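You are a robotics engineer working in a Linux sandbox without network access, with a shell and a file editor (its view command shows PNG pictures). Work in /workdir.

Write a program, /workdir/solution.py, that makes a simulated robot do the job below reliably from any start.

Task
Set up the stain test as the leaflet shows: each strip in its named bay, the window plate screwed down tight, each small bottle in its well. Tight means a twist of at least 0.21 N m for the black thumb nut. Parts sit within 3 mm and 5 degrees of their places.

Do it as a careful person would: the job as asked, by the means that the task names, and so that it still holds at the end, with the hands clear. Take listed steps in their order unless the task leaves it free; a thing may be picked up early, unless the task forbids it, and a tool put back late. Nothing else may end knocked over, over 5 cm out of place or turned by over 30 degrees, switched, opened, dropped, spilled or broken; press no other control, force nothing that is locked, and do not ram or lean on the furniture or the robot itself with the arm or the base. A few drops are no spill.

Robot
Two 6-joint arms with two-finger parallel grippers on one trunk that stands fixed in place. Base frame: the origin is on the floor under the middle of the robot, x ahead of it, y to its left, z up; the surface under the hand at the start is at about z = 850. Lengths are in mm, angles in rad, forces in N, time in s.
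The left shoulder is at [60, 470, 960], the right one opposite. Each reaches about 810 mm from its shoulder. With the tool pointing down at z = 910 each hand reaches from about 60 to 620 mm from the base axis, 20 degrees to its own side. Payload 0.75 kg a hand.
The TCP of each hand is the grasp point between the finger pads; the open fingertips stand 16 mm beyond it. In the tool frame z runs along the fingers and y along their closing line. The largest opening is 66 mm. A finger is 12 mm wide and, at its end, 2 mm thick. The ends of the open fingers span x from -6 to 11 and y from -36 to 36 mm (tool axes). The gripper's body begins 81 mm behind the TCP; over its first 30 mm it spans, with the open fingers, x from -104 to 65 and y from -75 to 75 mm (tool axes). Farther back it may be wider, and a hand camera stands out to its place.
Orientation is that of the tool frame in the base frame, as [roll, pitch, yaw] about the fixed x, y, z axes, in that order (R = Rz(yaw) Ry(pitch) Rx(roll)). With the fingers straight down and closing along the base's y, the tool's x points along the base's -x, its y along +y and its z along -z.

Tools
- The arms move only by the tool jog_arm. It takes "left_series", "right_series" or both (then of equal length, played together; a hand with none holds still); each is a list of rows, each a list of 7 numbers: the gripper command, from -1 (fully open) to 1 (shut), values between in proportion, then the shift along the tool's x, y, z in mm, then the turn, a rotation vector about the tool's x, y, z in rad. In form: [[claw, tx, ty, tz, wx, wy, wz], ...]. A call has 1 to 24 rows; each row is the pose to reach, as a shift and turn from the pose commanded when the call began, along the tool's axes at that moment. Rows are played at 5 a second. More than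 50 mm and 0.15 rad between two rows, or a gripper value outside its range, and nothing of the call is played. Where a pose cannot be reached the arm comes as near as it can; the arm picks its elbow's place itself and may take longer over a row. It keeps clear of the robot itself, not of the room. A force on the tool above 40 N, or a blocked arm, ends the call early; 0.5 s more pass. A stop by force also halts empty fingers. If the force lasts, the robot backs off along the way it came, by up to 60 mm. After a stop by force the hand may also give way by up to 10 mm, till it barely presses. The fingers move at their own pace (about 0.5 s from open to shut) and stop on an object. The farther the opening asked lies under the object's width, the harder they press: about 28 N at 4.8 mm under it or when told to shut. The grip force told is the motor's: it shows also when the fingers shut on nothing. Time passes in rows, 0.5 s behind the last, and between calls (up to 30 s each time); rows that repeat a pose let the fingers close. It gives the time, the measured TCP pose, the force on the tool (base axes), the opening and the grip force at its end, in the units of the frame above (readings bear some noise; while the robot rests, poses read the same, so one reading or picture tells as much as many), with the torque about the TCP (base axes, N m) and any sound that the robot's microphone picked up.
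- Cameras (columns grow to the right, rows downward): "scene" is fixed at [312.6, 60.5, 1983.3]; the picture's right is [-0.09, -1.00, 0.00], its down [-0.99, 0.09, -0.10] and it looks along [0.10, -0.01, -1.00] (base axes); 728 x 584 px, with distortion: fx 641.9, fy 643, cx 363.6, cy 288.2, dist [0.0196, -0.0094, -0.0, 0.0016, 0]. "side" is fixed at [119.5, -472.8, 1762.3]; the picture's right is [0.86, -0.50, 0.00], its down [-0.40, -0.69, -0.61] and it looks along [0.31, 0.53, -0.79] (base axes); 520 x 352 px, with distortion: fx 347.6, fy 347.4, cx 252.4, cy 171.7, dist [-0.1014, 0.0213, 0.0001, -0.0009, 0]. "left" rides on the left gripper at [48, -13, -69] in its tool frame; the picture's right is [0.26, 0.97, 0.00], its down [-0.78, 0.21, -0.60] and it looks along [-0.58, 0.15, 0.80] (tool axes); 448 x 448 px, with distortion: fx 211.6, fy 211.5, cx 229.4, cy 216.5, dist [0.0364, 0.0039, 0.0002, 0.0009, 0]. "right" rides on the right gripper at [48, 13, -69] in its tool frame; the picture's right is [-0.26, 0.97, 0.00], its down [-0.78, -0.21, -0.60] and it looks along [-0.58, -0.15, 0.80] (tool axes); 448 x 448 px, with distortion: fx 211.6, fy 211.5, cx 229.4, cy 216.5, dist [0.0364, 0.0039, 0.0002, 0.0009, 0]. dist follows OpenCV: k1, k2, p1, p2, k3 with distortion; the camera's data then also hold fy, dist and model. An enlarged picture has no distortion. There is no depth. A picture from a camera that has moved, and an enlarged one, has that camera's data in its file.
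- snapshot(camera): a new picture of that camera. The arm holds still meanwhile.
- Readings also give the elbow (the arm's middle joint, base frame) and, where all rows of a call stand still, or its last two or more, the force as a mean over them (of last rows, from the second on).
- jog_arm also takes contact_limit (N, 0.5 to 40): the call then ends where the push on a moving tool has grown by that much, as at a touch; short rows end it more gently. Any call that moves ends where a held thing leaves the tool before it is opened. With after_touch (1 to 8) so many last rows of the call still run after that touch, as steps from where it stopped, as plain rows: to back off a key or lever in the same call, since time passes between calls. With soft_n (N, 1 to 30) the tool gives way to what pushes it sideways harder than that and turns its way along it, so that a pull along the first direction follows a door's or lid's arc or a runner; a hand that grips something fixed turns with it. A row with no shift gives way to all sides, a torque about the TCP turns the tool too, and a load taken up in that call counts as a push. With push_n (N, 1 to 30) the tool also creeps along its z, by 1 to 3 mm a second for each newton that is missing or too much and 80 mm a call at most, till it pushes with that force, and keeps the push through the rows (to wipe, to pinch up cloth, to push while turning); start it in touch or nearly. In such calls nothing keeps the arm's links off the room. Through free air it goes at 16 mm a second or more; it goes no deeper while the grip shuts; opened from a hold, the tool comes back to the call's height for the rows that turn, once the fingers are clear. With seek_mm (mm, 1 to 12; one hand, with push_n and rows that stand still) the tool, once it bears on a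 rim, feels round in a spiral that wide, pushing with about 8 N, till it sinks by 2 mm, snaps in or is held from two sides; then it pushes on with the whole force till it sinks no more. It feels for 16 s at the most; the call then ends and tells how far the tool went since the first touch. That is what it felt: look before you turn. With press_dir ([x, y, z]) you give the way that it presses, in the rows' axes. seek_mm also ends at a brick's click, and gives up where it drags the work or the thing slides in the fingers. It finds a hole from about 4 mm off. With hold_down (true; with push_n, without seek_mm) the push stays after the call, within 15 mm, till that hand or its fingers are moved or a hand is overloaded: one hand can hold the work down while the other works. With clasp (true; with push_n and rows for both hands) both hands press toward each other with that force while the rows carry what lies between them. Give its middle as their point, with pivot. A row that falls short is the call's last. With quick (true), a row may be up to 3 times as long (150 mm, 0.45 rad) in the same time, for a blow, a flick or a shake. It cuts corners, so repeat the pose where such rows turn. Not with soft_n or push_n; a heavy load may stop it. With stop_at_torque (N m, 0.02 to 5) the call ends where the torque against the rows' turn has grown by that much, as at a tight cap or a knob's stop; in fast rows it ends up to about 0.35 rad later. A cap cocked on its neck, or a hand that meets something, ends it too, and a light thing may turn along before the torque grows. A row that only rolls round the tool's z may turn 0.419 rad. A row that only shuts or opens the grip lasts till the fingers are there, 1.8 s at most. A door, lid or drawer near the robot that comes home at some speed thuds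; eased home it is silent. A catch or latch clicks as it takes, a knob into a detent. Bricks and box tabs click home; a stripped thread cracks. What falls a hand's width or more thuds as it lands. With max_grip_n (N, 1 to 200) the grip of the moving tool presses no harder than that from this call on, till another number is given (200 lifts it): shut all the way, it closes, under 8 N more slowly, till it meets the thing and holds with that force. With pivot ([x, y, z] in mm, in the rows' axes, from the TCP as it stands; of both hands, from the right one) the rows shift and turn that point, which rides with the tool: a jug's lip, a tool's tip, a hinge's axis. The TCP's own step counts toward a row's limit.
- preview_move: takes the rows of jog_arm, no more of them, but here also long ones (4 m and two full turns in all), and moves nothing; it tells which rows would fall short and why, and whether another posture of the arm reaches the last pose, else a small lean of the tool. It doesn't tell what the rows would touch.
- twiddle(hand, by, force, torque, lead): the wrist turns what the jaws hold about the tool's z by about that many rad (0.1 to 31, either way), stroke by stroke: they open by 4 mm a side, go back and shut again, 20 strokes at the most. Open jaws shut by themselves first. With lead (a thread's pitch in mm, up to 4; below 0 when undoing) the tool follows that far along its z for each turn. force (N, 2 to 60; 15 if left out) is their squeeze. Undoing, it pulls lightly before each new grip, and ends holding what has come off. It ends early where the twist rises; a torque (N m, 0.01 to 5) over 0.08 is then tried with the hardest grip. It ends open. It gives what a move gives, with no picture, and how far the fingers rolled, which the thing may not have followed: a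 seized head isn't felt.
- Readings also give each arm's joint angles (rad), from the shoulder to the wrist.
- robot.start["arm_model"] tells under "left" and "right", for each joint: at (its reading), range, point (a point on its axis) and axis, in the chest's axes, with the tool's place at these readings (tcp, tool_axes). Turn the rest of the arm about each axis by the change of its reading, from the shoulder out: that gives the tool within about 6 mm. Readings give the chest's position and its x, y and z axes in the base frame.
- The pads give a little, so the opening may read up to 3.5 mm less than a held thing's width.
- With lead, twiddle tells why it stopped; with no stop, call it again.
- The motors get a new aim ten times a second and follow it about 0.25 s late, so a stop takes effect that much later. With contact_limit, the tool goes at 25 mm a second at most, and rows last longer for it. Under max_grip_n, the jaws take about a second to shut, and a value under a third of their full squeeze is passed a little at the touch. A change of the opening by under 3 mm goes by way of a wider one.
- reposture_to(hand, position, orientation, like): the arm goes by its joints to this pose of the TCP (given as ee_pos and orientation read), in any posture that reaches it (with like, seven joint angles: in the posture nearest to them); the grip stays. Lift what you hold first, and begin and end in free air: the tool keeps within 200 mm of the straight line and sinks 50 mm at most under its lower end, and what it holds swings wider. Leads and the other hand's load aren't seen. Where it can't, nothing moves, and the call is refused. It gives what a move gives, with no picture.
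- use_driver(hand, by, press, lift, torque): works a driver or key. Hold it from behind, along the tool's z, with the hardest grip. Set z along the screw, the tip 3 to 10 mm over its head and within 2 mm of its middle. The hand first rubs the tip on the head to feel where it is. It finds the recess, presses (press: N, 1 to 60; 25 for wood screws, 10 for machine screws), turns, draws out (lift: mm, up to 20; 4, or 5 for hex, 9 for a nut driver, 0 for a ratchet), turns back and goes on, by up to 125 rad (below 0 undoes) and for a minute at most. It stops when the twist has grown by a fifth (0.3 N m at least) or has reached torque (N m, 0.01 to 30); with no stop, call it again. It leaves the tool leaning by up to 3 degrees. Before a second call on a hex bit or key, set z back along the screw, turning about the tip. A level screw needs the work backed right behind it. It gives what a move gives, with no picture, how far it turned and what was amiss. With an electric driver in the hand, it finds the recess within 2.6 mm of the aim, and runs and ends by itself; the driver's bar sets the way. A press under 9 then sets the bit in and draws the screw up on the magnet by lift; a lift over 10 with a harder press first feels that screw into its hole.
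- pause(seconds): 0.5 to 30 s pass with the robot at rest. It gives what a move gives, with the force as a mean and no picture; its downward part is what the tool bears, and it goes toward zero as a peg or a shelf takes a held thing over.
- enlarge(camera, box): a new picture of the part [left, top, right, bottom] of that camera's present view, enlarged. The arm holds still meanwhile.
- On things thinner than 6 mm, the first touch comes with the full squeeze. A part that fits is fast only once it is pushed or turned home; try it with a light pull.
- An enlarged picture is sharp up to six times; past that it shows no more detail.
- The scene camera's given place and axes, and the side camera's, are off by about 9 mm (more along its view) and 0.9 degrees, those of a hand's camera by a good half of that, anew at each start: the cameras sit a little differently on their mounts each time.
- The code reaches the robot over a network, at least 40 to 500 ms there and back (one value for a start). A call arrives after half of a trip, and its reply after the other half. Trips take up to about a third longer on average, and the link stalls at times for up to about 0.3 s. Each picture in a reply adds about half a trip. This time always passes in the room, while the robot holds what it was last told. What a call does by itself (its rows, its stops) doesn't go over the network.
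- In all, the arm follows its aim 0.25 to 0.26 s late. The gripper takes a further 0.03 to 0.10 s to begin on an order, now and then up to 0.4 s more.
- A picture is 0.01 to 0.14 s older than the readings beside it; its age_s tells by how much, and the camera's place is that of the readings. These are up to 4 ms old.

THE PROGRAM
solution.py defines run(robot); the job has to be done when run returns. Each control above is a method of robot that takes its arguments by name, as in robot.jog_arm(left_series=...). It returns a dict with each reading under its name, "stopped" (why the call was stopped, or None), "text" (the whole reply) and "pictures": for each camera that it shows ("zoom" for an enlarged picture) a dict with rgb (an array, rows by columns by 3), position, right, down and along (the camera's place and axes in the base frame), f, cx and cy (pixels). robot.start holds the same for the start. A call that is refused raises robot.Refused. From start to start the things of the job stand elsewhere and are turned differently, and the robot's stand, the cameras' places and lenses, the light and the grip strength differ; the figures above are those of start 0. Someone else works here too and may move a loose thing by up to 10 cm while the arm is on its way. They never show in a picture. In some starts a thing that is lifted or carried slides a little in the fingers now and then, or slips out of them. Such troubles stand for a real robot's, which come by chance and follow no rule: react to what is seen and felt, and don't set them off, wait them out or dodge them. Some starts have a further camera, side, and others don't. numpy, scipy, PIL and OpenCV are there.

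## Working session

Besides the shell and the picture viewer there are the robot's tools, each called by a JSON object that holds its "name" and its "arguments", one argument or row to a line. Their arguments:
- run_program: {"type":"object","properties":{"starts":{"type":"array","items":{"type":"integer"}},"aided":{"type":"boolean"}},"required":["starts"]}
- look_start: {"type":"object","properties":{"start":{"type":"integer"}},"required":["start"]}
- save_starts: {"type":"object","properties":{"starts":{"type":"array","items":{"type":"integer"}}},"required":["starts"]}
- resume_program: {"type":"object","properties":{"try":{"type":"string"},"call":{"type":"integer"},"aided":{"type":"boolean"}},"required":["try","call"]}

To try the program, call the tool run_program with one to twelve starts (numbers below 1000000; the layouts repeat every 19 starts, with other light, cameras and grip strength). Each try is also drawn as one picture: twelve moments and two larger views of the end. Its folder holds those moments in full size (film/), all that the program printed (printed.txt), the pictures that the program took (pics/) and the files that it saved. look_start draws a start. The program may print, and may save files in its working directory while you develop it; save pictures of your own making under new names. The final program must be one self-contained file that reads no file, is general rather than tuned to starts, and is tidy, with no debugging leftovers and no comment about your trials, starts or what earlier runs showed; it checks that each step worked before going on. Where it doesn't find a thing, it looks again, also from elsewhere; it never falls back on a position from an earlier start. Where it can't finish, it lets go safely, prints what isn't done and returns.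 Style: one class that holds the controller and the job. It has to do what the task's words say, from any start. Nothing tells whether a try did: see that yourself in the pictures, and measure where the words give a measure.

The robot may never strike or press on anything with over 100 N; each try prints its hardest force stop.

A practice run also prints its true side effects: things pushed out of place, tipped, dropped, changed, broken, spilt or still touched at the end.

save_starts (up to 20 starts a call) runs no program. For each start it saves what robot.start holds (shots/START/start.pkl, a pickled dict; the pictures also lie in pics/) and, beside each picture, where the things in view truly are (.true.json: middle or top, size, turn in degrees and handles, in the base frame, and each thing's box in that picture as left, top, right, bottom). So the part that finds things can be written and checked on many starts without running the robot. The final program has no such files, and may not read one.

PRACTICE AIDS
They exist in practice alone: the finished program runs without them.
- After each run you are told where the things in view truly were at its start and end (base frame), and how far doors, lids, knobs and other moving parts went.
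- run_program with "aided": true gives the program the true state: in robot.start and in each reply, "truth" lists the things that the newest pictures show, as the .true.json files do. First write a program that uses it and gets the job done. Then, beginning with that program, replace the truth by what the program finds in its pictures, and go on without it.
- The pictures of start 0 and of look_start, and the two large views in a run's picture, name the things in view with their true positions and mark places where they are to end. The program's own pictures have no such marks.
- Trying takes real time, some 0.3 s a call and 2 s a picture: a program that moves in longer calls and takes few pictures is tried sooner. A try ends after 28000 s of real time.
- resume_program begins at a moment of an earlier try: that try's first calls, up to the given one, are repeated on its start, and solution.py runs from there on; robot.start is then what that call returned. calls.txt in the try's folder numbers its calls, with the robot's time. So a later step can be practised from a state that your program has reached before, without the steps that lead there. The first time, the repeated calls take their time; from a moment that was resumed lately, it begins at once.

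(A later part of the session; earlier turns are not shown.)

```bash
cd /workdir && cat src/a_geom.py src/b_shape.py src/c_vision.py
```

```text
from itertools import product
from types import SimpleNamespace as Record

import cv2
import numpy as np
from numpy.linalg import inv, norm
from scipy import ndimage
from scipy.spatial import ConvexHull
from scipy.spatial.transform import Rotation

# ---------------------------------------------------------------- rigid motions

DEG = np.pi / 180
UP = np.array([0.0, 0.0, 1.0])


def frame(R=None, p=None):
    T = np.eye(4)
    if R is not None:
        T[:3, :3] = R
    if p is not None:
        T[:3, 3] = p
    return T


def rot(v):
    return cv2.Rodrigues(np.asarray(v, float))[0]


def rot_log(R):
    return Rotation.from_matrix(R).as_rotvec()


def rot_z(a):
    c, s = np.cos(a), np.sin(a)
    return np.array([[c, -s, 0], [s, c, 0], [0, 0, 1.0]])


def skew(v):
    return np.array([[0, -v[2], v[1]], [v[2], 0, -v[0]], [-v[1], v[0], 0.0]])


def wrap(a, period=2 * np.pi):
    return (a + period / 2) % period - period / 2


def unit(v):
    v = np.asarray(v, float)
    return v / np.maximum(norm(v, axis=-1, keepdims=True), 1e-9)


def apply(T, points):
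    return np.asarray(points, float) @ T[:3, :3].T + T[:3, 3]


def flat(x, y, z, yaw=0.0):
    """A level pose."""
    return frame(rot_z(yaw), [x, y, z])


def yaw_of(T):
    return np.arctan2(T[1, 0] - T[0, 1], T[0, 0] + T[1, 1])


def tilt_of(T):
    return np.arccos(np.clip(T[..., 2, 2], -1, 1))


def shifted(T, shift, turn=np.zeros(3)):
    """One pose or many, shifted and turned in place."""
    T = T.copy()
    T[..., :3, 3] += shift
    if np.any(turn):
        T[..., :3, :3] = rot(turn) @ T[..., :3, :3]
    return T


def motion(twist, centre):
    """The rigid motion that turns by twist[3:] about centre and shifts by twist[:3]."""
    R = rot(twist[3:])
    return frame(R, centre + twist[:3] - R @ centre)


def gap(A, B):
    """Shift and turn, in the common frame, that take pose A to pose B."""
    return np.r_[B[:3, 3] - A[:3, 3], rot_log(B[:3, :3] @ A[:3, :3].T)]


def blend(A, B, s):
    return motion(gap(A, B) * s, A[:3, 3]) @ A


def move_twist(source, target):
    """Matrix that restates a small twist about the point source as one about the point target."""
    M = np.eye(6)
    M[:3, 3:] = -skew(target - source)
    return M


def spread(mm, deg):
    """Covariance of a twist from standard deviations (one number or three each)."""
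    return np.diag(np.r_[np.broadcast_to(mm, 3), np.broadcast_to(deg, 3) * DEG] ** 2.0)


def turned(cov, R):
    M = np.kron(np.eye(2), R)
    return M @ cov @ M.T

# ---------------------------------------------------------------- shapes of the things

COLOURS = dict(table=(88, 118, 152), wood=(215, 170, 112), black=(42, 41, 40), finger=(36, 34, 33),
               red=(165, 36, 26), yellow=(200, 158, 24), plastic=(140, 136, 124), pine=(205, 172, 108),
               composite=(135, 84, 48), metal=(150, 142, 134), steel=(160, 135, 105), paper=(228, 220, 208))
MATERIALS = list(COLOURS)


def box_outline(x, y, size_x, size_y):
    return np.array([x, y]) + np.array([[-1, -1], [1, -1], [1, 1], [-1, 1]]) * [size_x / 2, size_y / 2]


def round_outline(x, y, radius, n=32):
    a = 2 * np.pi * np.arange(n) / n
    return np.c_[x + radius * np.cos(a), y + radius * np.sin(a)]


def prism_planes(outline, z0, z1):
    side = unit(np.roll(outline, -1, 0) - outline)
    n = np.c_[side[:, 1], -side[:, 0]]
    walls = np.c_[n, np.zeros(len(n)), -(n * outline).sum(1)]
    return np.vstack([walls, [0, 0, 1, -z1], [0, 0, -1, z0]])


def edge_rows(a, b, outward, cone, radius, step):
    """Samples along an edge: point, tangent, outward direction, cosine of its normal cone, rounding."""
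    n = max(1, int(round(norm(b - a) / step)))
    points = a + (b - a) * ((np.arange(n) + 0.5) / n)[:, None]
    return np.c_[points, np.tile(np.r_[unit(b - a), unit(outward), cone, radius], (n, 1))]


def prism_edges(outline, z0, z1, bevel, step, hole=False, top_only=False):
    """Edge samples of a prism, or of a hole through one; an outline of many corners stands for a circle."""
    count, sign, rows = len(outline), -1 if hole else 1, []
    centre, circle = outline.mean(0), count > 12
    for a, b in zip(outline, np.roll(outline, -1, 0)):
        along = unit(b - a)
        out = sign * np.array([along[1], -along[0]])
        bulge = norm(a - centre) - norm((a + b) / 2 - centre) if circle else 0
        inset = out * (bevel - sign * bulge)
        for z, up in [(z1 - bevel, 1)] + ([] if top_only else [(z0 + bevel, -1)]):
            rows.append(edge_rows(np.r_[a - inset, z], np.r_[b - inset, z], np.r_[out, up],
                                  -0.5 if top_only else 0.7, bevel, step))
    if hole or top_only or z1 - z0 < 7:
        return np.vstack(rows)
    if circle:
        uprights = [(centre, out, 0.7071, norm(outline[0] - centre)) for out in round_outline(0, 0, 1, 4)]
    else:
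        half = np.cos(np.pi / count)
        outs = unit(unit(outline - np.roll(outline, 1, 0)) + unit(outline - np.roll(outline, -1, 0)))
        uprights = [(c - out * bevel / half, out, half, bevel) for c, out in zip(outline, outs)]
    rows += [edge_rows(np.r_[c, z0 + bevel + 1], np.r_[c, z1 - bevel - 1], np.r_[out, 0], cone, radius, step)
             for c, out, cone, radius in uprights]
    return np.vstack(rows)


def prism(material, outline, z0, z1, holes=(), bevel=0.0, step=3.0, top_only=False, use_edges=True):
    edges = [prism_edges(outline, z0, z1, bevel, step, False, top_only)]
    edges += [prism_edges(h, z0, z1, 0.0, step, True, top_only) for h in holes]
    coarse = lambda o: o[::2] if len(o) > 12 else o
    corners = np.vstack([np.c_[outline, np.full(len(outline), z)] for z in (z0, z1)])
    return solid(material, prism_planes(coarse(outline), z0, z1), corners,
                 np.vstack(edges) if use_edges else np.zeros((0, 11)),
                 [prism_planes(coarse(h), z0 - 1, z1 + 1) for h in holes])


def solid(material, planes, corners, edges, holes=()):
    centre = (corners.min(0) + corners.max(0)) / 2
    return Record(material=MATERIALS.index(material), planes=planes, holes=holes, edges=edges, corners=corners,
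                  centre=centre, radius=norm(corners - centre, axis=1).max(), half=corners.max(0) - centre,
                  round=len(corners) > 16)


def hull(material, corners, edges=np.zeros((0, 11))):
    corners = np.asarray(corners, float)
    return solid(material, np.unique(ConvexHull(corners).equations.round(5), axis=0), corners, edges)


def wedge(material, tip, base, step=2.0):
    """The solid between two quadrilaterals, with samples on its long edges and round its tip."""
    tip, base = np.asarray(tip, float), np.asarray(base, float)
    middle, following = (tip.mean(0) + base.mean(0)) / 2, [1, 2, 3, 0]
    faces = unit(np.cross(base[following] - tip, tip[following] - base))
    faces *= np.sign((faces * (tip - middle)).sum(1))[:, None]
    end = unit(np.cross(tip[2] - tip[0], tip[3] - tip[1]))
    end *= np.sign(end @ (tip[0] - middle))
    edges = [(tip[i], base[i], faces[i], faces[i - 1]) for i in range(4)]
    edges += [(tip[i], tip[following[i]], faces[i], end) for i in range(4)]
    rows = [edge_rows(a, b, m + n, unit(m + n) @ m, 0.0, step) for a, b, m, n in edges]
    return hull(material, np.vstack([tip, base]), np.vstack(rows))

# ---------------------------------------------------------------- fitting shapes to pictures


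def make_view(picture):
    """A pinhole view of a picture; pose takes camera axes (right, down, along) to the base frame."""
    rgb, f = np.ascontiguousarray(picture["rgb"]), float(picture["f"])
    cx, cy = float(picture["cx"]), float(picture["cy"])
    if picture.get("dist") is not None:
        K = np.array([[f, 0, cx], [0, picture.get("fy", f), cy], [0, 0, 1]])
        maps = cv2.initUndistortRectifyMap(K, np.asarray(picture["dist"], float), None,
                                           np.array([[f, 0, cx], [0, f, cy], [0, 0, 1]]), rgb.shape[1::-1], cv2.CV_32F)
        rgb = cv2.remap(rgb, *maps, cv2.INTER_CUBIC, borderMode=cv2.BORDER_REPLICATE)
    axes = np.array([picture["right"], picture["down"], picture["along"]], float).T
    u, _, vt = np.linalg.svd(axes)
    return Record(rgb=rgb, smooth=cv2.GaussianBlur(rgb.astype(np.float32), (0, 0), 0.8), f=f,
                  centre=np.array([cx, cy]), size=np.array(rgb.shape[1::-1]), pose=frame(u @ vt, picture["position"]))


def project(view, points):
    local = apply(inv(view.pose), points)
    return view.centre + view.f * local[..., :2] / np.maximum(local[..., 2:], 1e-3), local[..., 2]


def rays(view, pixels):
    xy = (np.asarray(pixels, float) - view.centre) / view.f
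    return unit(np.concatenate([xy, np.ones_like(xy[..., :1])], -1)) @ view.pose[:3, :3].T


def on_level(view, pixels, z):
    d, origin = rays(view, pixels), view.pose[:3, 3]
    return origin + d * (z - origin[2]) / np.minimum(d[..., 2:], -1e-3)


def in_view(view, pixels, margin=0):
    return ((pixels >= margin) & (pixels <= view.size - 1 - margin)).all(-1)


def sample(image, pixels):
    pixels = np.asarray(pixels, np.float32)
    grid = pixels.reshape(len(pixels), -1, 2)
    values = cv2.remap(image, grid, None, cv2.INTER_LINEAR, borderMode=cv2.BORDER_REPLICATE)
    return values.reshape(pixels.shape[:-1] + image.shape[2:])


def span_inside(planes, origin, directions):
    """Where rays enter and leave a convex body."""
    rate = directions @ planes[:, :3].T
    t = -(planes[:, :3] @ origin + planes[:, 3]) / np.where(np.abs(rate) < 1e-9, 1e-9, rate)
    entering = rate <= -1e-9
    return np.where(entering, t, -np.inf).max(1), np.where(entering, np.inf, t).min(1)


def cast(bodies, origin, directions):
    """First hit of each ray among bodies (pairs of shape and pose): distance, material and body number."""
    depth = np.full(len(directions), np.inf)
    material, owner = np.zeros(len(directions), int), np.full(len(directions), -1)
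    for number, (shape, pose) in enumerate(bodies):
        o, d = apply(inv(pose), origin), directions @ pose[:3, :3]
        for part in shape:
            to = part.centre - o
            near = np.flatnonzero(to @ to - np.maximum(d @ to, 0) ** 2 < part.radius ** 2)
            enter, leave = span_inside(part.planes, o, d[near])
            for hole in part.holes:
                start, end = span_inside(hole, o, d[near])
                enter = np.where((start <= enter) & (enter < end), end, enter)
            hit = (enter < leave) & (enter > 0) & (enter < depth[near])
            depth[near[hit]], material[near[hit]], owner[near[hit]] = enter[hit], part.material, number
    return depth, material, owner


def contrast_table():
    """For each pair of materials the change of colour that marks their border (zero: no usable border)."""
    table = np.zeros((len(MATERIALS), len(MATERIALS), 3))
    for (i, a), (j, b) in product(enumerate(MATERIALS), repeat=2):
        ca, cb = np.array(COLOURS[a], float), np.array(COLOURS[b], float)
        dark = [m in ("black", "finger") for m in (a, b)]
        if i == j or all(dark) or "steel" in (a, b):
            continue
        if any(dark):
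            table[i, j] = unit(ca - cb)
        elif norm(unit(ca) - unit(cb)) > 0.13:
            table[i, j] = 1.6 * unit(unit(ca) - unit(cb))
    return table


CONTRAST = contrast_table()
METAL, FINGER, STEEL, PAPER = (MATERIALS.index(m) for m in ("metal", "finger", "steel", "paper"))


def outline_samples(view, bodies, others, limit=700):
    """The points of the bodies' outlines that the view shows, each with its normal and colour change."""
    origin, rows, kinds = view.pose[:3, 3], [], []
    for number, (shape, pose) in enumerate(bodies):
        R = pose[:3, :3]
        for part in shape:
            e = part.edges
            rows.append(np.c_[apply(pose, e[:, :3]), e[:, 3:6] @ R.T, e[:, 6:9] @ R.T, e[:, 9:], np.arange(len(e))])
            kinds += [(number, part.material)] * len(e)
    e, kinds = np.vstack(rows), np.array(kinds)
    sight = e[:, :3] - origin
    across = np.cross(e[:, 3:6], unit(sight))
    normal = unit(across)
    facing = (normal * e[:, 6:9]).sum(1)
    crease = e[:, 9] < 0
    sideways = e[:, 6:9] - np.outer(np.ones(len(e)), bodies[0][1][:3, 2]) * (e[:, 6:9] @ bodies[0][1][:3, 2])[:, None]
    normal *= np.sign(np.where(crease, (normal * sideways).sum(1), facing))[:, None]
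    distance = norm(sight, axis=1)
    lean = np.clip(e[:, 10] / np.maximum(distance * norm(across, axis=1), 1e-6), 0, 0.9)[:, None]
    inward = unit(sight - e[:, 3:6] * (sight * e[:, 3:6]).sum(1)[:, None])
    normal = normal * np.sqrt(1 - lean ** 2) - inward * lean
    points = e[:, :3] + normal * e[:, 10:11]
    pixels, depth = project(view, points)
    keep = np.flatnonzero((np.abs(facing) > e[:, 9]) & (depth > 15) & in_view(view, pixels, 4)
                          & (norm(across, axis=1) > 0.25))
    keep = keep[np.linspace(0, len(keep) - 1, min(len(keep), 2 * limit)).astype(int)]
    points, normal, kinds, distance = points[keep], normal[keep], kinds[keep], distance[keep]
    side = np.maximum(0.6 + 0.5 * np.minimum(e[keep, 10], 2), 2.0 * distance / view.f)[:, None] * normal
    everything, n = list(bodies) + list(others), len(points)
    probes = np.vstack([points - side, points + side, points + 2.5 * side, points - 2.0 * side])
    reach, material, owner = cast(everything, origin, unit(probes - origin))
    inner, outer = material[:n], material[n:2 * n]
    metal = (inner == METAL) | (outer == METAL) | (inner == PAPER) | (outer == PAPER)
    colour = CONTRAST[inner, outer]
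    good = (owner[:n] == kinds[:, 0]) & (inner == kinds[:, 1]) & (reach[:n] > distance - 25)
    good &= (norm(colour, axis=1) > 0) | (metal & (outer != STEEL))
    good &= (reach[n:2 * n] > distance - 6) & (material[2 * n:3 * n] == outer) & (material[3 * n:] == inner)
    good &= (outer != FINGER) | (inner == FINGER)
    good = np.flatnonzero(good)
    good = good[np.linspace(0, len(good) - 1, min(len(good), limit)).astype(int)]
    return Record(points=points[good], normals=normal[good], colour=colour[good], metal=metal[good],
                  index=keep[good])


def image_normals(view, points, normals):
    pixels, depth = project(view, points)
    n = normals @ view.pose[:3, :3]
    return pixels, unit(n[:, :2]), view.f / np.maximum(depth * norm(n[:, :2], axis=1), 1e-3)


def edge_response(change, samples):
    """How well changes of colour (samples by places by 3) fit the border expected at each sample."""
    return np.where(samples.metal[:, None], 0.8 * norm(change, axis=-1), np.einsum("nkc,nc->nk", change, samples.colour))


def find_edges(view, samples, D, reach):
    """Distance in pixels from each sample, moved by D, to its edge in the picture, and that edge's strength."""
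    points, normals = apply(D, samples.points), samples.normals @ D[:3, :3].T
    pixels, across, scale = image_normals(view, points, normals)
    steps = np.arange(-int(reach) - 3, int(reach) + 4)
    line = pixels[:, None] + steps[None, :, None] * across[:, None]
    beside = 1.2 * across[:, None, ::-1] * [1, -1]
    profile = sum(sample(view.smooth, line + k * beside) for k in (-1, 0, 1)) / 3
    response = edge_response((profile[:, :-2] - profile[:, 2:]) / 2, samples)
    left, mid, right = response[:, :-2], response[:, 1:-1], response[:, 2:]
    offsets = steps[2:-2]
    merit = np.where((mid >= left) & (mid > right), np.sqrt(np.maximum(mid, 0)), 0) * np.exp(-0.7 * (offsets / reach) ** 2)
    rows, best = np.arange(len(points)), merit.argmax(1)
    l, m, r = left[rows, best], mid[rows, best], right[rows, best]
    offset = offsets[best] + np.clip(0.5 * (l - r) / np.minimum(l - 2 * m + r, -1e-6), -0.5, 0.5)
    strength = np.where((merit[rows, best] > 0) & in_view(view, pixels, 3), m, 0)
    return offset, strength, points, normals * scale[:, None]


def best_shifts(view, samples, reach, count):
    """The picture shifts, up to reach pixels, at which the outline meets the most edges."""
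    pick = np.linspace(0, len(samples.points) - 1, min(len(samples.points), 220)).astype(int)
    few = Record(colour=samples.colour[pick], metal=samples.metal[pick])
    pixels, across, _ = image_normals(view, samples.points[pick], samples.normals[pick])
    step = max(1.5, reach / 16)
    soft = cv2.GaussianBlur(view.smooth, (0, 0), 0.7 * step)
    axis = np.arange(-int(reach / step), int(reach / step) + 1) * step
    shifts = np.stack(np.meshgrid(axis, axis), -1).reshape(-1, 2)
    at, probe = pixels[:, None] + shifts, 1.3 * step * across[:, None]
    response = edge_response(sample(soft, at - probe) - sample(soft, at + probe), few)
    score = (np.clip(response / 45, -0.3, 1) * in_view(view, at)).mean(0) - 0.04 * (shifts ** 2).sum(1) / reach ** 2
    score = score.reshape(len(axis), -1)
    peaks = np.flatnonzero(score == ndimage.maximum_filter(score, 5))
    return shifts[peaks[np.argsort(-score.ravel()[peaks])][:count]]


def refine(views, samples, twist, centre, prior, reaches):
    """Robust Gauss-Newton steps on the twist; returns it with the information that the edges gave."""
    information, found, total = np.zeros((6, 6)), 0.0, 0
    for reach in reaches:
        D = motion(twist, centre)
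        J, offset, strength = [], [], []
        for view, s in zip(views, samples):
            if len(s.points):
                o, m, points, normals = find_edges(view, s, D, reach)
                J.append(np.c_[normals, np.cross(points - centre - twist[:3], normals)])
                offset.append(o)
                strength.append(m)
        J, offset, strength = np.vstack(J), np.concatenate(offset), np.concatenate(strength)
        trust = np.clip((strength - 1.2) / 5, 0, 1) / (0.25 + len(J) / 60)
        step = np.zeros(6)
        for width in np.array([1.0, 0.6, 0.4, 0.3]) * max(reach, 2.5):
            weight = trust / (1 + ((offset - J @ step) / width) ** 2) ** 2 * min(1, (4 / reach) ** 2)
            information = J.T @ (J * weight[:, None])
            step = np.linalg.solve(information + prior, J.T @ (weight * offset) - prior @ twist)
        twist = twist + step
        found, total = ((strength > 2.0) / (1 + ((offset - J @ step) / 1.3) ** 4)).sum(), len(J)
    return Record(twist=twist, information=information, count=found, share=found / max(total, 1))


def fit(views, bodies, others, centre, cov, tries=3):
    """The rigid motion D of the bodies, about centre and within cov, that best explains the views.

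    share is the part of the expected outline that was found, information what the edges tell of the twist."""
    centre, prior = np.asarray(centre, float), inv(cov)
    moved = lambda D: [(shape, D @ pose) for shape, pose in bodies]

    def samples_at(twist):
        D, sets = motion(twist, centre), []
        for view in views:
            s = outline_samples(view, moved(D), others)
            s.points, s.normals = apply(inv(D), s.points), s.normals @ D[:3, :3]
            sets.append(s)
        return sets

    best = Record(twist=np.zeros(6), information=np.zeros((6, 6)), count=0.0, share=0.0, merit=-np.inf)
    first = samples_at(best.twist)
    view, s = max(zip(views, first), key=lambda pair: len(pair[1].points))
    if len(s.points) >= 8:
        middle = s.points.mean(0)
        J = view.f / project(view, middle)[1] * view.pose[:3, :2].T @ move_twist(centre, middle)[:3]
        seen = J @ cov @ J.T + 0.25 * np.eye(2)
        reach = float(np.clip(3 * np.sqrt(np.linalg.eigvalsh(seen)[-1]), 4, 0.3 * view.size[0]))
        for shift in best_shifts(view, s, reach, tries):
            twist = cov @ J.T @ np.linalg.solve(seen, shift)
            for reaches in ([min(12, 3 + reach / 3), min(8, 3 + reach / 6)], [6, 4], [3, 3]):
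                sets = samples_at(twist)
                if sum(len(s.points) for s in sets) < 8:
                    break
                result = refine(views, sets, twist, centre, prior, reaches)
                twist = result.twist
            else:
                result.merit = result.share * min(1, result.count / 30) - 0.004 * twist @ prior @ twist
                best = max(best, result, key=lambda r: r.merit)
                if best.merit > 0.8:
                    break
    best.D, best.cov = motion(best.twist, centre), inv(best.information + prior)
    return best
```

```bash
cd /workdir && cat src/d_arm.py src/e_things.py src/f_room.py src/g_survey.py
```

```text
# ---------------------------------------------------------------- the arms

HANDS = ("left", "right")
SIDE = dict(left=1, right=-1)
SHOULDER = {hand: np.array([60.0, 470 * side, 960]) for hand, side in SIDE.items()}
UPPER_ARM, CRANK, FOREARM, TOOL_LENGTH = np.hypot(60, 300), np.arctan2(60, 300), 300.0, 199.7
JOINT_LOW = np.array([-2.6, -1.7, CRANK + 0.3, -2.6, 0.2, -2.9])
JOINT_HIGH = np.array([2.6, 1.18, 2.9, 2.6, 2.1, 2.9])
DOWN = np.diag([-1.0, 1, -1])
OPENING = 66.0


def turns(axis, angles):
    """Rotation matrices about x, y or z (axis 0, 1 or 2) for an array of angles."""
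    c, s, i, j = np.cos(angles), np.sin(angles), (axis + 1) % 3, (axis + 2) % 3
    R = np.zeros(np.shape(angles) + (3, 3))
    R[..., axis, axis], R[..., i, i], R[..., j, j], R[..., j, i], R[..., i, j] = 1, c, c, s, -s
    return R


def chain(hand, q):
    """Tool pose, elbow, wrist and joint axes at the joint angles q (one set or many)."""
    a, b, c, d, e, f = np.moveaxis(np.asarray(q, float), -1, 0)
    waist = turns(2, a)
    forearm = waist @ turns(1, b + c)
    rolled = forearm @ turns(2, d)
    R = rolled @ turns(1, e) @ turns(2, f)
    elbow = SHOULDER[hand] + UPPER_ARM * (waist @ turns(1, b + CRANK))[..., 2]
    wrist = elbow + FOREARM * forearm[..., 2]
    tool = np.zeros(R.shape[:-2] + (4, 4))
    tool[..., :3, :3], tool[..., :3, 3], tool[..., 3, 3] = R, wrist + TOOL_LENGTH * R[..., 2], 1
    axes = [waist[..., 2], waist[..., 1], waist[..., 1], forearm[..., 2], rolled[..., 1], R[..., 2]]
    return Record(tool=tool, elbow=elbow, wrist=wrist, axes=axes)


def forward(hand, q):
    return chain(hand, q).tool


def inverse(hand, T):
    """Joint angles, elbow up, for one tool pose or many; out of reach the arm comes out straight."""
    w = T[..., :3, 3] - TOOL_LENGTH * T[..., :3, 2] - SHOULDER[hand]
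    a = np.arctan2(w[..., 1], w[..., 0])
    bend = np.arccos(np.clip(((w ** 2).sum(-1) - UPPER_ARM ** 2 - FOREARM ** 2) / (2 * UPPER_ARM * FOREARM), -1, 1))
    b = (np.arctan2(np.hypot(w[..., 0], w[..., 1]), w[..., 2]) - CRANK
         - np.arctan2(FOREARM * np.sin(bend), UPPER_ARM + FOREARM * np.cos(bend)))
    M = np.swapaxes(turns(2, a) @ turns(1, b + bend + CRANK), -1, -2) @ T[..., :3, :3]
    return np.stack([a, b, bend + CRANK, np.arctan2(M[..., 1, 2], M[..., 0, 2]),
                     np.arccos(np.clip(M[..., 2, 2], -1, 1)), np.arctan2(M[..., 2, 1], -M[..., 2, 0])], -1)


def leeway(q):
    """How far each joint is from the nearer end of its range."""
    return np.minimum(q - JOINT_LOW, JOINT_HIGH - q)


def jacobian(hand, q):
    c = chain(hand, q)
    points = [SHOULDER[hand], SHOULDER[hand], c.elbow, c.wrist, c.wrist, c.wrist]
    return np.stack([np.concatenate([np.cross(axis, c.tool[..., :3, 3] - p), axis], -1)
                     for axis, p in zip(c.axes, points)], -1)


def camera_mount(hand):
    side = SIDE[hand]
    along = unit([-0.5772, side * 0.1526, 0.8022])
    right = unit(np.cross(along, UP))
    return frame(np.c_[right, np.cross(along, right), along], [48, -side * 13, -70])


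# An arm's errors: joint zeros, sag, the shoulder's pose, the hand's pose on the wrist, and what is left near by.
ZEROS, SAG, FOOT, WRIST, LOCAL = (slice(i, i + 6) for i in range(0, 30, 6))
ERROR_SPREAD = np.r_[[2 * DEG] * 6, [1 * DEG] * 6, 20, 20, 10, [1.2 * DEG] * 3, [2] * 3, [1 * DEG] * 3,
                     [1] * 3, [0.3 * DEG] * 3]


def sag(hand, q):
    """How much each joint gives under gravity for a unit of its sag term."""
    return jacobian(hand, q)[..., 2, :] * [0, 1 / 500, 1 / 300, 1 / 200, 1 / 200, 0]


def true_tool(arm, q):
    """Where the tool really is when the motors read q."""
    e, hand = arm.errors, arm.hand
    T = forward(hand, q + e[ZEROS] + sag(hand, q) * e[SAG])
    return shifted(motion(e[FOOT], SHOULDER[hand]) @ T @ motion(e[WRIST], np.zeros(3)), *np.split(e[LOCAL], 2))


def motor_angles(arm, T, rounds=2):
    """The motor readings at which the tool really is at T; with no rounds the sag is left out."""
    e, hand = arm.errors, arm.hand
    T = inv(motion(e[FOOT], SHOULDER[hand])) @ shifted(T, *np.split(-e[LOCAL], 2)) @ inv(motion(e[WRIST], np.zeros(3)))
    q = unsagged = inverse(hand, T) - e[ZEROS]
    for _ in range(rounds):
        q = unsagged - sag(hand, q) * e[SAG]
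    return q


def error_effects(arm, q):
    """The twist of the tool for a unit of each error."""
    J, T = jacobian(arm.hand, q), forward(arm.hand, q)
    return np.hstack([J, J * sag(arm.hand, q), move_twist(SHOULDER[arm.hand], T[:3, 3]),
                      np.kron(np.eye(2), T[:3, :3]), np.eye(6)])

# ---------------------------------------------------------------- the things of the job
# Each has its origin under its middle. The plank lies along its y; a strip, the plate and its rest along their x.

TABLE = 850.0
PLANK_TOP, BAY_FLOOR, STRIP_TOP, PLATE_TOP, STUD_TOP, STUD_Y = 40.0, 41.0, 66.0, 74.0, 88.0, 125.0
BAYS = dict(plastic=75.0, pine=0.0, composite=-75.0)
WELLS = dict(red=(20.0, 185.0), yellow=(20.0, -185.0))
NUT_DROP, THREAD_PITCH = 7.0, 1.25
FINGER_TIP = np.array([[-0.2, 0, 16], [9.8, 0, 16], [9.8, 1.8, 16], [-0.2, 2, 16]])
FINGER_BASE = np.array([[-25.5, 7, -55], [20.6, 5.7, -38], [20.6, 25.3, -38], [-25.5, 25, -55]])


def plank_shape():
    bays = [box_outline(0, y, 101, 51) for y in BAYS.values()]
    return ([prism("wood", box_outline(0, 0, 140, 440), 0, PLANK_TOP, bevel=3.5, step=5),
             prism("black", box_outline(0, 0, 116.2, 215.1), PLANK_TOP, PLANK_TOP + 5, bays)]
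            + [prism(colour, round_outline(*at, 27.8), PLANK_TOP, PLANK_TOP + 16, [round_outline(*at, 23.5)])
               for colour, at in WELLS.items()]
            + [prism("steel", round_outline(0, y, 4), PLANK_TOP, STUD_TOP, use_edges=False) for y in (STUD_Y, -STUD_Y)])


def strip_shape(material):
    return [prism(material, box_outline(0, 0, 100, 50), 0, 25, bevel=2)]


def plate_shape():
    holes = [round_outline(x, 0, 4.75, 16) for x in (STUD_Y, -STUD_Y)] + [round_outline(x, 0, 16) for x in BAYS.values()]
    return [prism("metal", box_outline(0, 0, 283.5, 50), 0, 8, holes, top_only=True)]


def rest_shape():
    return [prism("wood", box_outline(x, 0, length, width), 0, 14, bevel=1)
            for x, length, width in ((105, 12, 70), (-105, 12, 70), (0, 198, 20))]


def nut_shape():
    return [prism("black", round_outline(0, 0, 16, 10), 6, 18, bevel=0.3, step=2),
            prism("black", round_outline(0, 0, 8, 16), 0, 6, use_edges=False)]


def bottle_shape(colour):
    return [prism(colour, round_outline(0, 0, 22.3), 0, 97, bevel=4),
            prism(colour, round_outline(0, 0, 17), 95, 115, bevel=1),
            prism(colour, round_outline(0, 0, 4, 16), 115, 140, use_edges=False)]


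def block(low, high):
    """A box to keep clear of; what is seen against it has edges of no set colour."""
    (x, y, _), (length, width, _) = np.add(low, high) / 2, np.subtract(high, low)
    return [prism("paper", box_outline(x, y, length, width), low[2], high[2], use_edges=False)]


def both_fingers(points, opening):
    return [(points + [0, opening / 2, 0]) * [1, side, 1] for side in (1, -1)]


def finger_shape(opening):
    outline = (17, -38), (22, -45), (22, -56), (19, -81), (-23, -81), (-24, -58), (-15, -52)
    root = np.array([[x, y, z] for x, z in outline for y in (5, 25)])
    return ([wedge("finger", *ends) for ends in zip(both_fingers(FINGER_TIP, opening), both_fingers(FINGER_BASE, opening))]
            + [hull("finger", corners) for corners in both_fingers(root, opening)])


def grasp(lean, offset, low):
    """The tool's pose on a thing: closing along its y, leaning about that, the fingers' lowest corner at height low."""
    tip = [offset + 7 * np.sin(lean), 0, low + 5 * abs(np.sin(lean))]
    return frame(rot([0, -lean, 0]) @ DOWN, tip) @ flat(-4.8, 0, -16)


def make_thing(name, shape, symmetry=1, low=0.0, offsets=(0,), most_lean=50, rolls=(0,)):
    """A thing that looks the same in symmetry turns about its z, with its grasps and what each costs."""
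    corners = np.vstack([part.corners for part in shape])
    ways = list(product(np.arange(-35, most_lean + 1, 5) * DEG, offsets))
    outline = np.vstack([part.edges[::3, :3] for part in shape] + [corners[::3]])
    return Record(name=name, shape=shape, corners=corners, size=np.ptp(corners, axis=0), outline=outline,
                  material=MATERIALS[shape[0].material], pose=None, place=None, mounted=False,
                  width=np.ptp(corners[:, 1]), rolls=np.multiply(rolls, DEG),
                  variants=np.array([flat(0, 0, 0, 2 * np.pi * i / symmetry) for i in range(symmetry)]),
                  grasps=np.array([grasp(lean, offset, low) for lean, offset in ways]),
                  grasp_costs=np.array([(offset / 14) ** 2 + 0.3 * (lean < 0) for lean, offset in ways]))


def bench(plank_pose, leaflet_y):
    """What stands round the work, as shapes and poses: the leaflet, the wall behind it and the panel on its easel."""
    panel = [prism("paper", round_outline(0, 0, 395), -70, 70, use_edges=False)]
    return [(block([0, -220, -100], [350, 220, 0]), plank_pose @ frame(rot([0, -54 * DEG, 0]), [88, leaflet_y, 0])),
            (block([295, -1500, 0], [500, 1500, 1000]), plank_pose),
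            (panel, plank_pose @ frame(rot([0, np.pi / 2, 0]), [-100, 890, 360]))]

# ---------------------------------------------------------------- room and reach

ROOMY = 40.0
RISE, BACK_OFF = 35.0, 35.0
EXTRA_CARRY = 7.0


def finger_balls():
    u, v, w = (a.reshape(-1, 1) for a in np.meshgrid(np.linspace(0, 1, 5), [0, 1], np.linspace(0, 1, 9) ** 1.3))
    across = lambda c: (1 - v) * ((1 - u) * c[0] + u * c[1]) + v * ((1 - u) * c[3] + u * c[2])
    return (1 - w) * across(FINGER_TIP) + w * across(FINGER_BASE)


FINGER_BALLS = finger_balls()
FINGERS = slice(0, 2 * len(FINGER_BALLS))
BODY = slice(FINGERS.stop, None)


def arm_balls(arm, q, T, opening, load=np.zeros((0, 3))):
    """Balls that cover an arm, its hand and points of its load, for many postures: centres and radii."""
    body = ([[x, y, -95, 26] for x in (-22, 6) for y in np.linspace(-62, 62, 7)]
            + [[x, y, z, 30] for x in (-85, -58) for y in (-10, 10) for z in (-112, -130)]
            + [[x, side * (opening / 2 + 15), -65, 18] for x in (-11, 9) for side in (1, -1)]
            + [[52, -13 * SIDE[arm.hand], -86, 19], [32, -13 * SIDE[arm.hand], -95, 18]]
            + [[0, 0, -140, 42], [0, 0, -170, 42], [0, 0, -TOOL_LENGTH, 42]])
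    points = np.vstack(both_fingers(FINGER_BALLS, opening) + [load])
    local = np.vstack([np.c_[points, np.full(len(points), 2.0)], body])
    hand = local[:, :3] @ np.swapaxes(T[:, :3, :3], 1, 2) + T[:, None, :3, 3]
    wrist, elbow = hand[:, -1:], chain(arm.hand, q).elbow[:, None]
    forearm = wrist + (elbow - wrist) * np.linspace(0, 1, 7)[1:, None]
    return np.concatenate([hand, forearm], 1), np.r_[local[:, 3], np.full(6, 45.0)]


def gaps(centres, radii, obstacles):
    """How far each ball is, up to ROOMY, from the table and from obstacles (shape, pose and margin)."""
    points, radii = centres.reshape(-1, 3), np.broadcast_to(radii, centres.shape[:-1]).ravel()
    room = np.minimum(points[:, 2] - TABLE - radii, ROOMY)
    low, high = points.min(0) - radii.max() - ROOMY, points.max(0) + radii.max() + ROOMY
    for shape, pose, margin in obstacles:
        for part in shape:
            centre, extent = apply(pose, part.centre), np.abs(pose[:3, :3]) @ part.half + margin
            if (centre + extent < low).any() or (centre - extent > high).any():
                continue
            near = np.arange(len(points))
            for axis in (2, 1, 0):
                near = near[np.abs(points[near, axis] - centre[axis]) < extent[axis] + radii[near] + ROOMY]
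            local = np.abs((points[near] - centre) @ pose[:3, :3])
            out = local - part.half
            if part.round:
                out = np.c_[np.hypot(local[:, 0], local[:, 1]) - part.half[0], out[:, 2]]
            distance = norm(np.maximum(out, 0), axis=1) + np.minimum(out.max(1), 0)
            room[near] = np.minimum(room[near], distance - radii[near] - margin)
    return room.reshape(centres.shape[:-1])


def standoff(T, back=BACK_OFF):
    """Where the tool comes from, and goes back to, when it works at T: above it and back along the fingers."""
    return shifted(T, RISE * UP + back * unit(UP - T[..., :3, 2]))


def strain(arm, T):
    """How awkward tool poses are for an arm: leaning, stretched or near a joint's end; inf where out of reach."""
    q = motor_angles(arm, T, rounds=0)
    left = leeway(q)
    cost = ((np.pi - tilt_of(T)) / (25 * DEG)) ** 2 + 0.05 * (q[..., 3] ** 2 + q[..., 5] ** 2)
    cost += (np.maximum([0.3, 0.3, 0.6, 0.3, 0.3, 0.3] - left, 0) ** 2).sum(-1) / 0.25 ** 2
    return np.where(left.min(-1) > 0.05, cost, np.inf)


def work_strain(arm, T):
    """The strain of going down to tool poses from above."""
    cost = strain(arm, T)
    possible = np.isfinite(cost)
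    cost[possible] = (cost[possible] + strain(arm, shifted(T[possible], RISE * UP))) / 2
    return cost


def crowding(arm, T, opening, obstacles, lifts=(0, RISE / 2, RISE), leave=0.0):
    """How closely the arm passes obstacles at and above tool poses; inf where a margin falls short by over leave."""
    poses = np.concatenate([shifted(T, lift * UP) for lift in lifts])
    room = gaps(*arm_balls(arm, motor_angles(arm, poses, rounds=0), poses, opening), obstacles)
    room = room.reshape(len(lifts), len(T), -1).min(0)
    closeness = np.minimum(room[:, FINGERS].min(1) / 1.3, room[:, BODY].min(1) / 6)
    return np.where(room.min(1) > -leave, 2.5 * np.exp(-np.maximum(closeness, -0.5)), np.inf)


def cheapest_chain(costs, paid, ends, spots, stops=2):
    """The cheapest chain of carries to one of the ends, with at most so many stops at spots.

    costs tells what it costs to work at each node in each way (an arm and a grasp), paid what holding the thing in
    each way has cost so far. Gives the total and, for each carry, its way and the node where it ends."""
    arrival = costs + paid
    end, way = np.unravel_index(arrival[ends].argmin(), (len(ends), len(paid)))
    total, carries = arrival[ends[end], way], [(way, ends[end])]
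    if stops and len(spots):
        departure = costs[spots] + arrival[spots].min(1, keepdims=True) + EXTRA_CARRY
        longer, later = cheapest_chain(costs, departure.min(0), ends, spots, stops - 1)
        spot = spots[departure[:, later[0][0]].argmin()]
        if longer < total:
            total, carries = longer, [(arrival[spot].argmin(), spot)] + later
    return total, carries

# ---------------------------------------------------------------- finding things by their colour

# Against the table: log red over green, log blue over green and log green, then the tolerances of hue and of light.
TINTS = dict(plastic=(0.3, -0.32, 0.1, 0.13, 0.45), pine=(0.45, -0.64, 0.25, 0.14, 0.4),
             composite=(0.63, -0.68, -0.3, 0.14, 0.35), metal=(0.29, -0.29, 0.05, 0.17, 0.8),
             black=(0.3, -0.27, -1.1, 0.2, 0.45), red=(1.35, -0.48, -0.9, 0.55, 0.8),
             yellow=(0.5, -1.6, 0.05, 0.65, 0.8), wood=(0.48, -0.62, 0.35, 0.2, 0.6), paper=(0.25, -0.22, 0.9, 0.16, 0.5))
CELL = 3.0
TABLE_GRID = np.mgrid[170:860:CELL, -720:720:CELL].transpose(1, 2, 0)


def table_grid(z):
    return np.dstack([TABLE_GRID, np.full(TABLE_GRID.shape[:2], z)])


def tints(view):
    """The colour of each pixel against that of the table near by."""
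    light = np.log(view.smooth + 6)
    blueness = light[..., 2] - light[..., 0]
    table = ((blueness > np.percentile(blueness, 95) - 0.22) & (view.smooth[..., 2] > 50)).astype(np.float32)
    near = lambda image: cv2.blur(cv2.blur(image, (61, 61)), (61, 61))
    overall = 0.01 * np.median(light[table > 0], 0)
    d = light - (near(light * table[..., None]) + overall) / (near(table)[..., None] + 0.01)
    return np.dstack([d[..., 0] - d[..., 1], d[..., 2] - d[..., 1], d[..., 1]]).astype(np.float32)


def marks_of(tint, material):
    """How much each pixel looks like a material, from 0 to 1."""
    *middle, hue, light = TINTS[material]
    return (1 / (1 + (((tint - middle) / [hue, hue, light]) ** 2).sum(-1) ** 3)).astype(np.float32)


def covered(view, bodies):
    """The pixels that bodies take up."""
    mask = np.zeros(view.rgb.shape[:2], np.uint8)
    for shape, pose in bodies:
        for part in shape:
            pixels, depth = project(view, apply(pose, part.corners))
            if depth.min() > 10:
                cv2.fillConvexPoly(mask, cv2.convexHull(pixels.round().astype(np.int32)), 1)
    return mask > 0


def marks_at(view, marks, points):
    pixels, depth = project(view, points)
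    return sample(marks, pixels) * (in_view(view, pixels) & (depth > 0))


def footprints(view, marks, size, heights, count=3):
    """Where an upright box of that size, reaching over heights, best covers the marks and leaves none beside it.

    Gives score, x, y and yaw for the best few places."""
    plan, reach = np.min([marks_at(view, marks, table_grid(z)) for z in heights], 0), int((norm(size) / 2 + 15) / CELL)
    cells = CELL * np.mgrid[-reach:reach + 1, -reach:reach + 1].transpose(1, 2, 0)
    yaws = np.linspace(0, np.pi, 1 + int(abs(size[0] - size[1]) / 30) * 4 + 12 * (abs(size[0] - size[1]) > 10), False)
    scores = []
    for yaw in yaws:
        beyond = (np.abs(cells @ rot_z(yaw)[:2, :2]) - np.divide(size, 2)).max(-1)
        inside, beside = beyond < -1.5, (beyond > 3) & (beyond < 14)
        kernel = (inside / inside.sum() - beside / beside.sum()).astype(np.float32)
        scores.append(cv2.filter2D(plan, -1, kernel, borderType=cv2.BORDER_CONSTANT))
    best, yaw = np.max(scores, 0), yaws[np.argmax(scores, 0)]
    peaks = np.argwhere((best == ndimage.maximum_filter(best, int(min(size) / CELL))) & (best > 0.2))
    return sorted(((best[i, j], *TABLE_GRID[i, j], yaw[i, j]) for i, j in peaks), reverse=True)[:count]


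def bare_table(view, tint):
    """For each cell of the table's grid, how far the table is bare round it."""
    bare = (tint[..., 1] - tint[..., 0] > -0.3).astype(np.float32)
    return CELL * ndimage.distance_transform_edt(np.pad(marks_at(view, bare, table_grid(TABLE)) > 0.5, 1))[1:-1, 1:-1]


def leaflet_offset(view, tint, plank_pose):
    """How far to the plank's left the middle of the leaflet stands."""
    x, y = np.mgrid[115:175:4, -600:601:4]
    paper = marks_at(view, marks_of(tint, "paper"), apply(plank_pose, np.dstack([x, y, (x - 105) * 1.35]))).mean(0)
    return y[0, np.convolve(np.minimum(paper, 0.4), np.r_[-np.ones(8), np.ones(105), -np.ones(8)], "same").argmax()]
```

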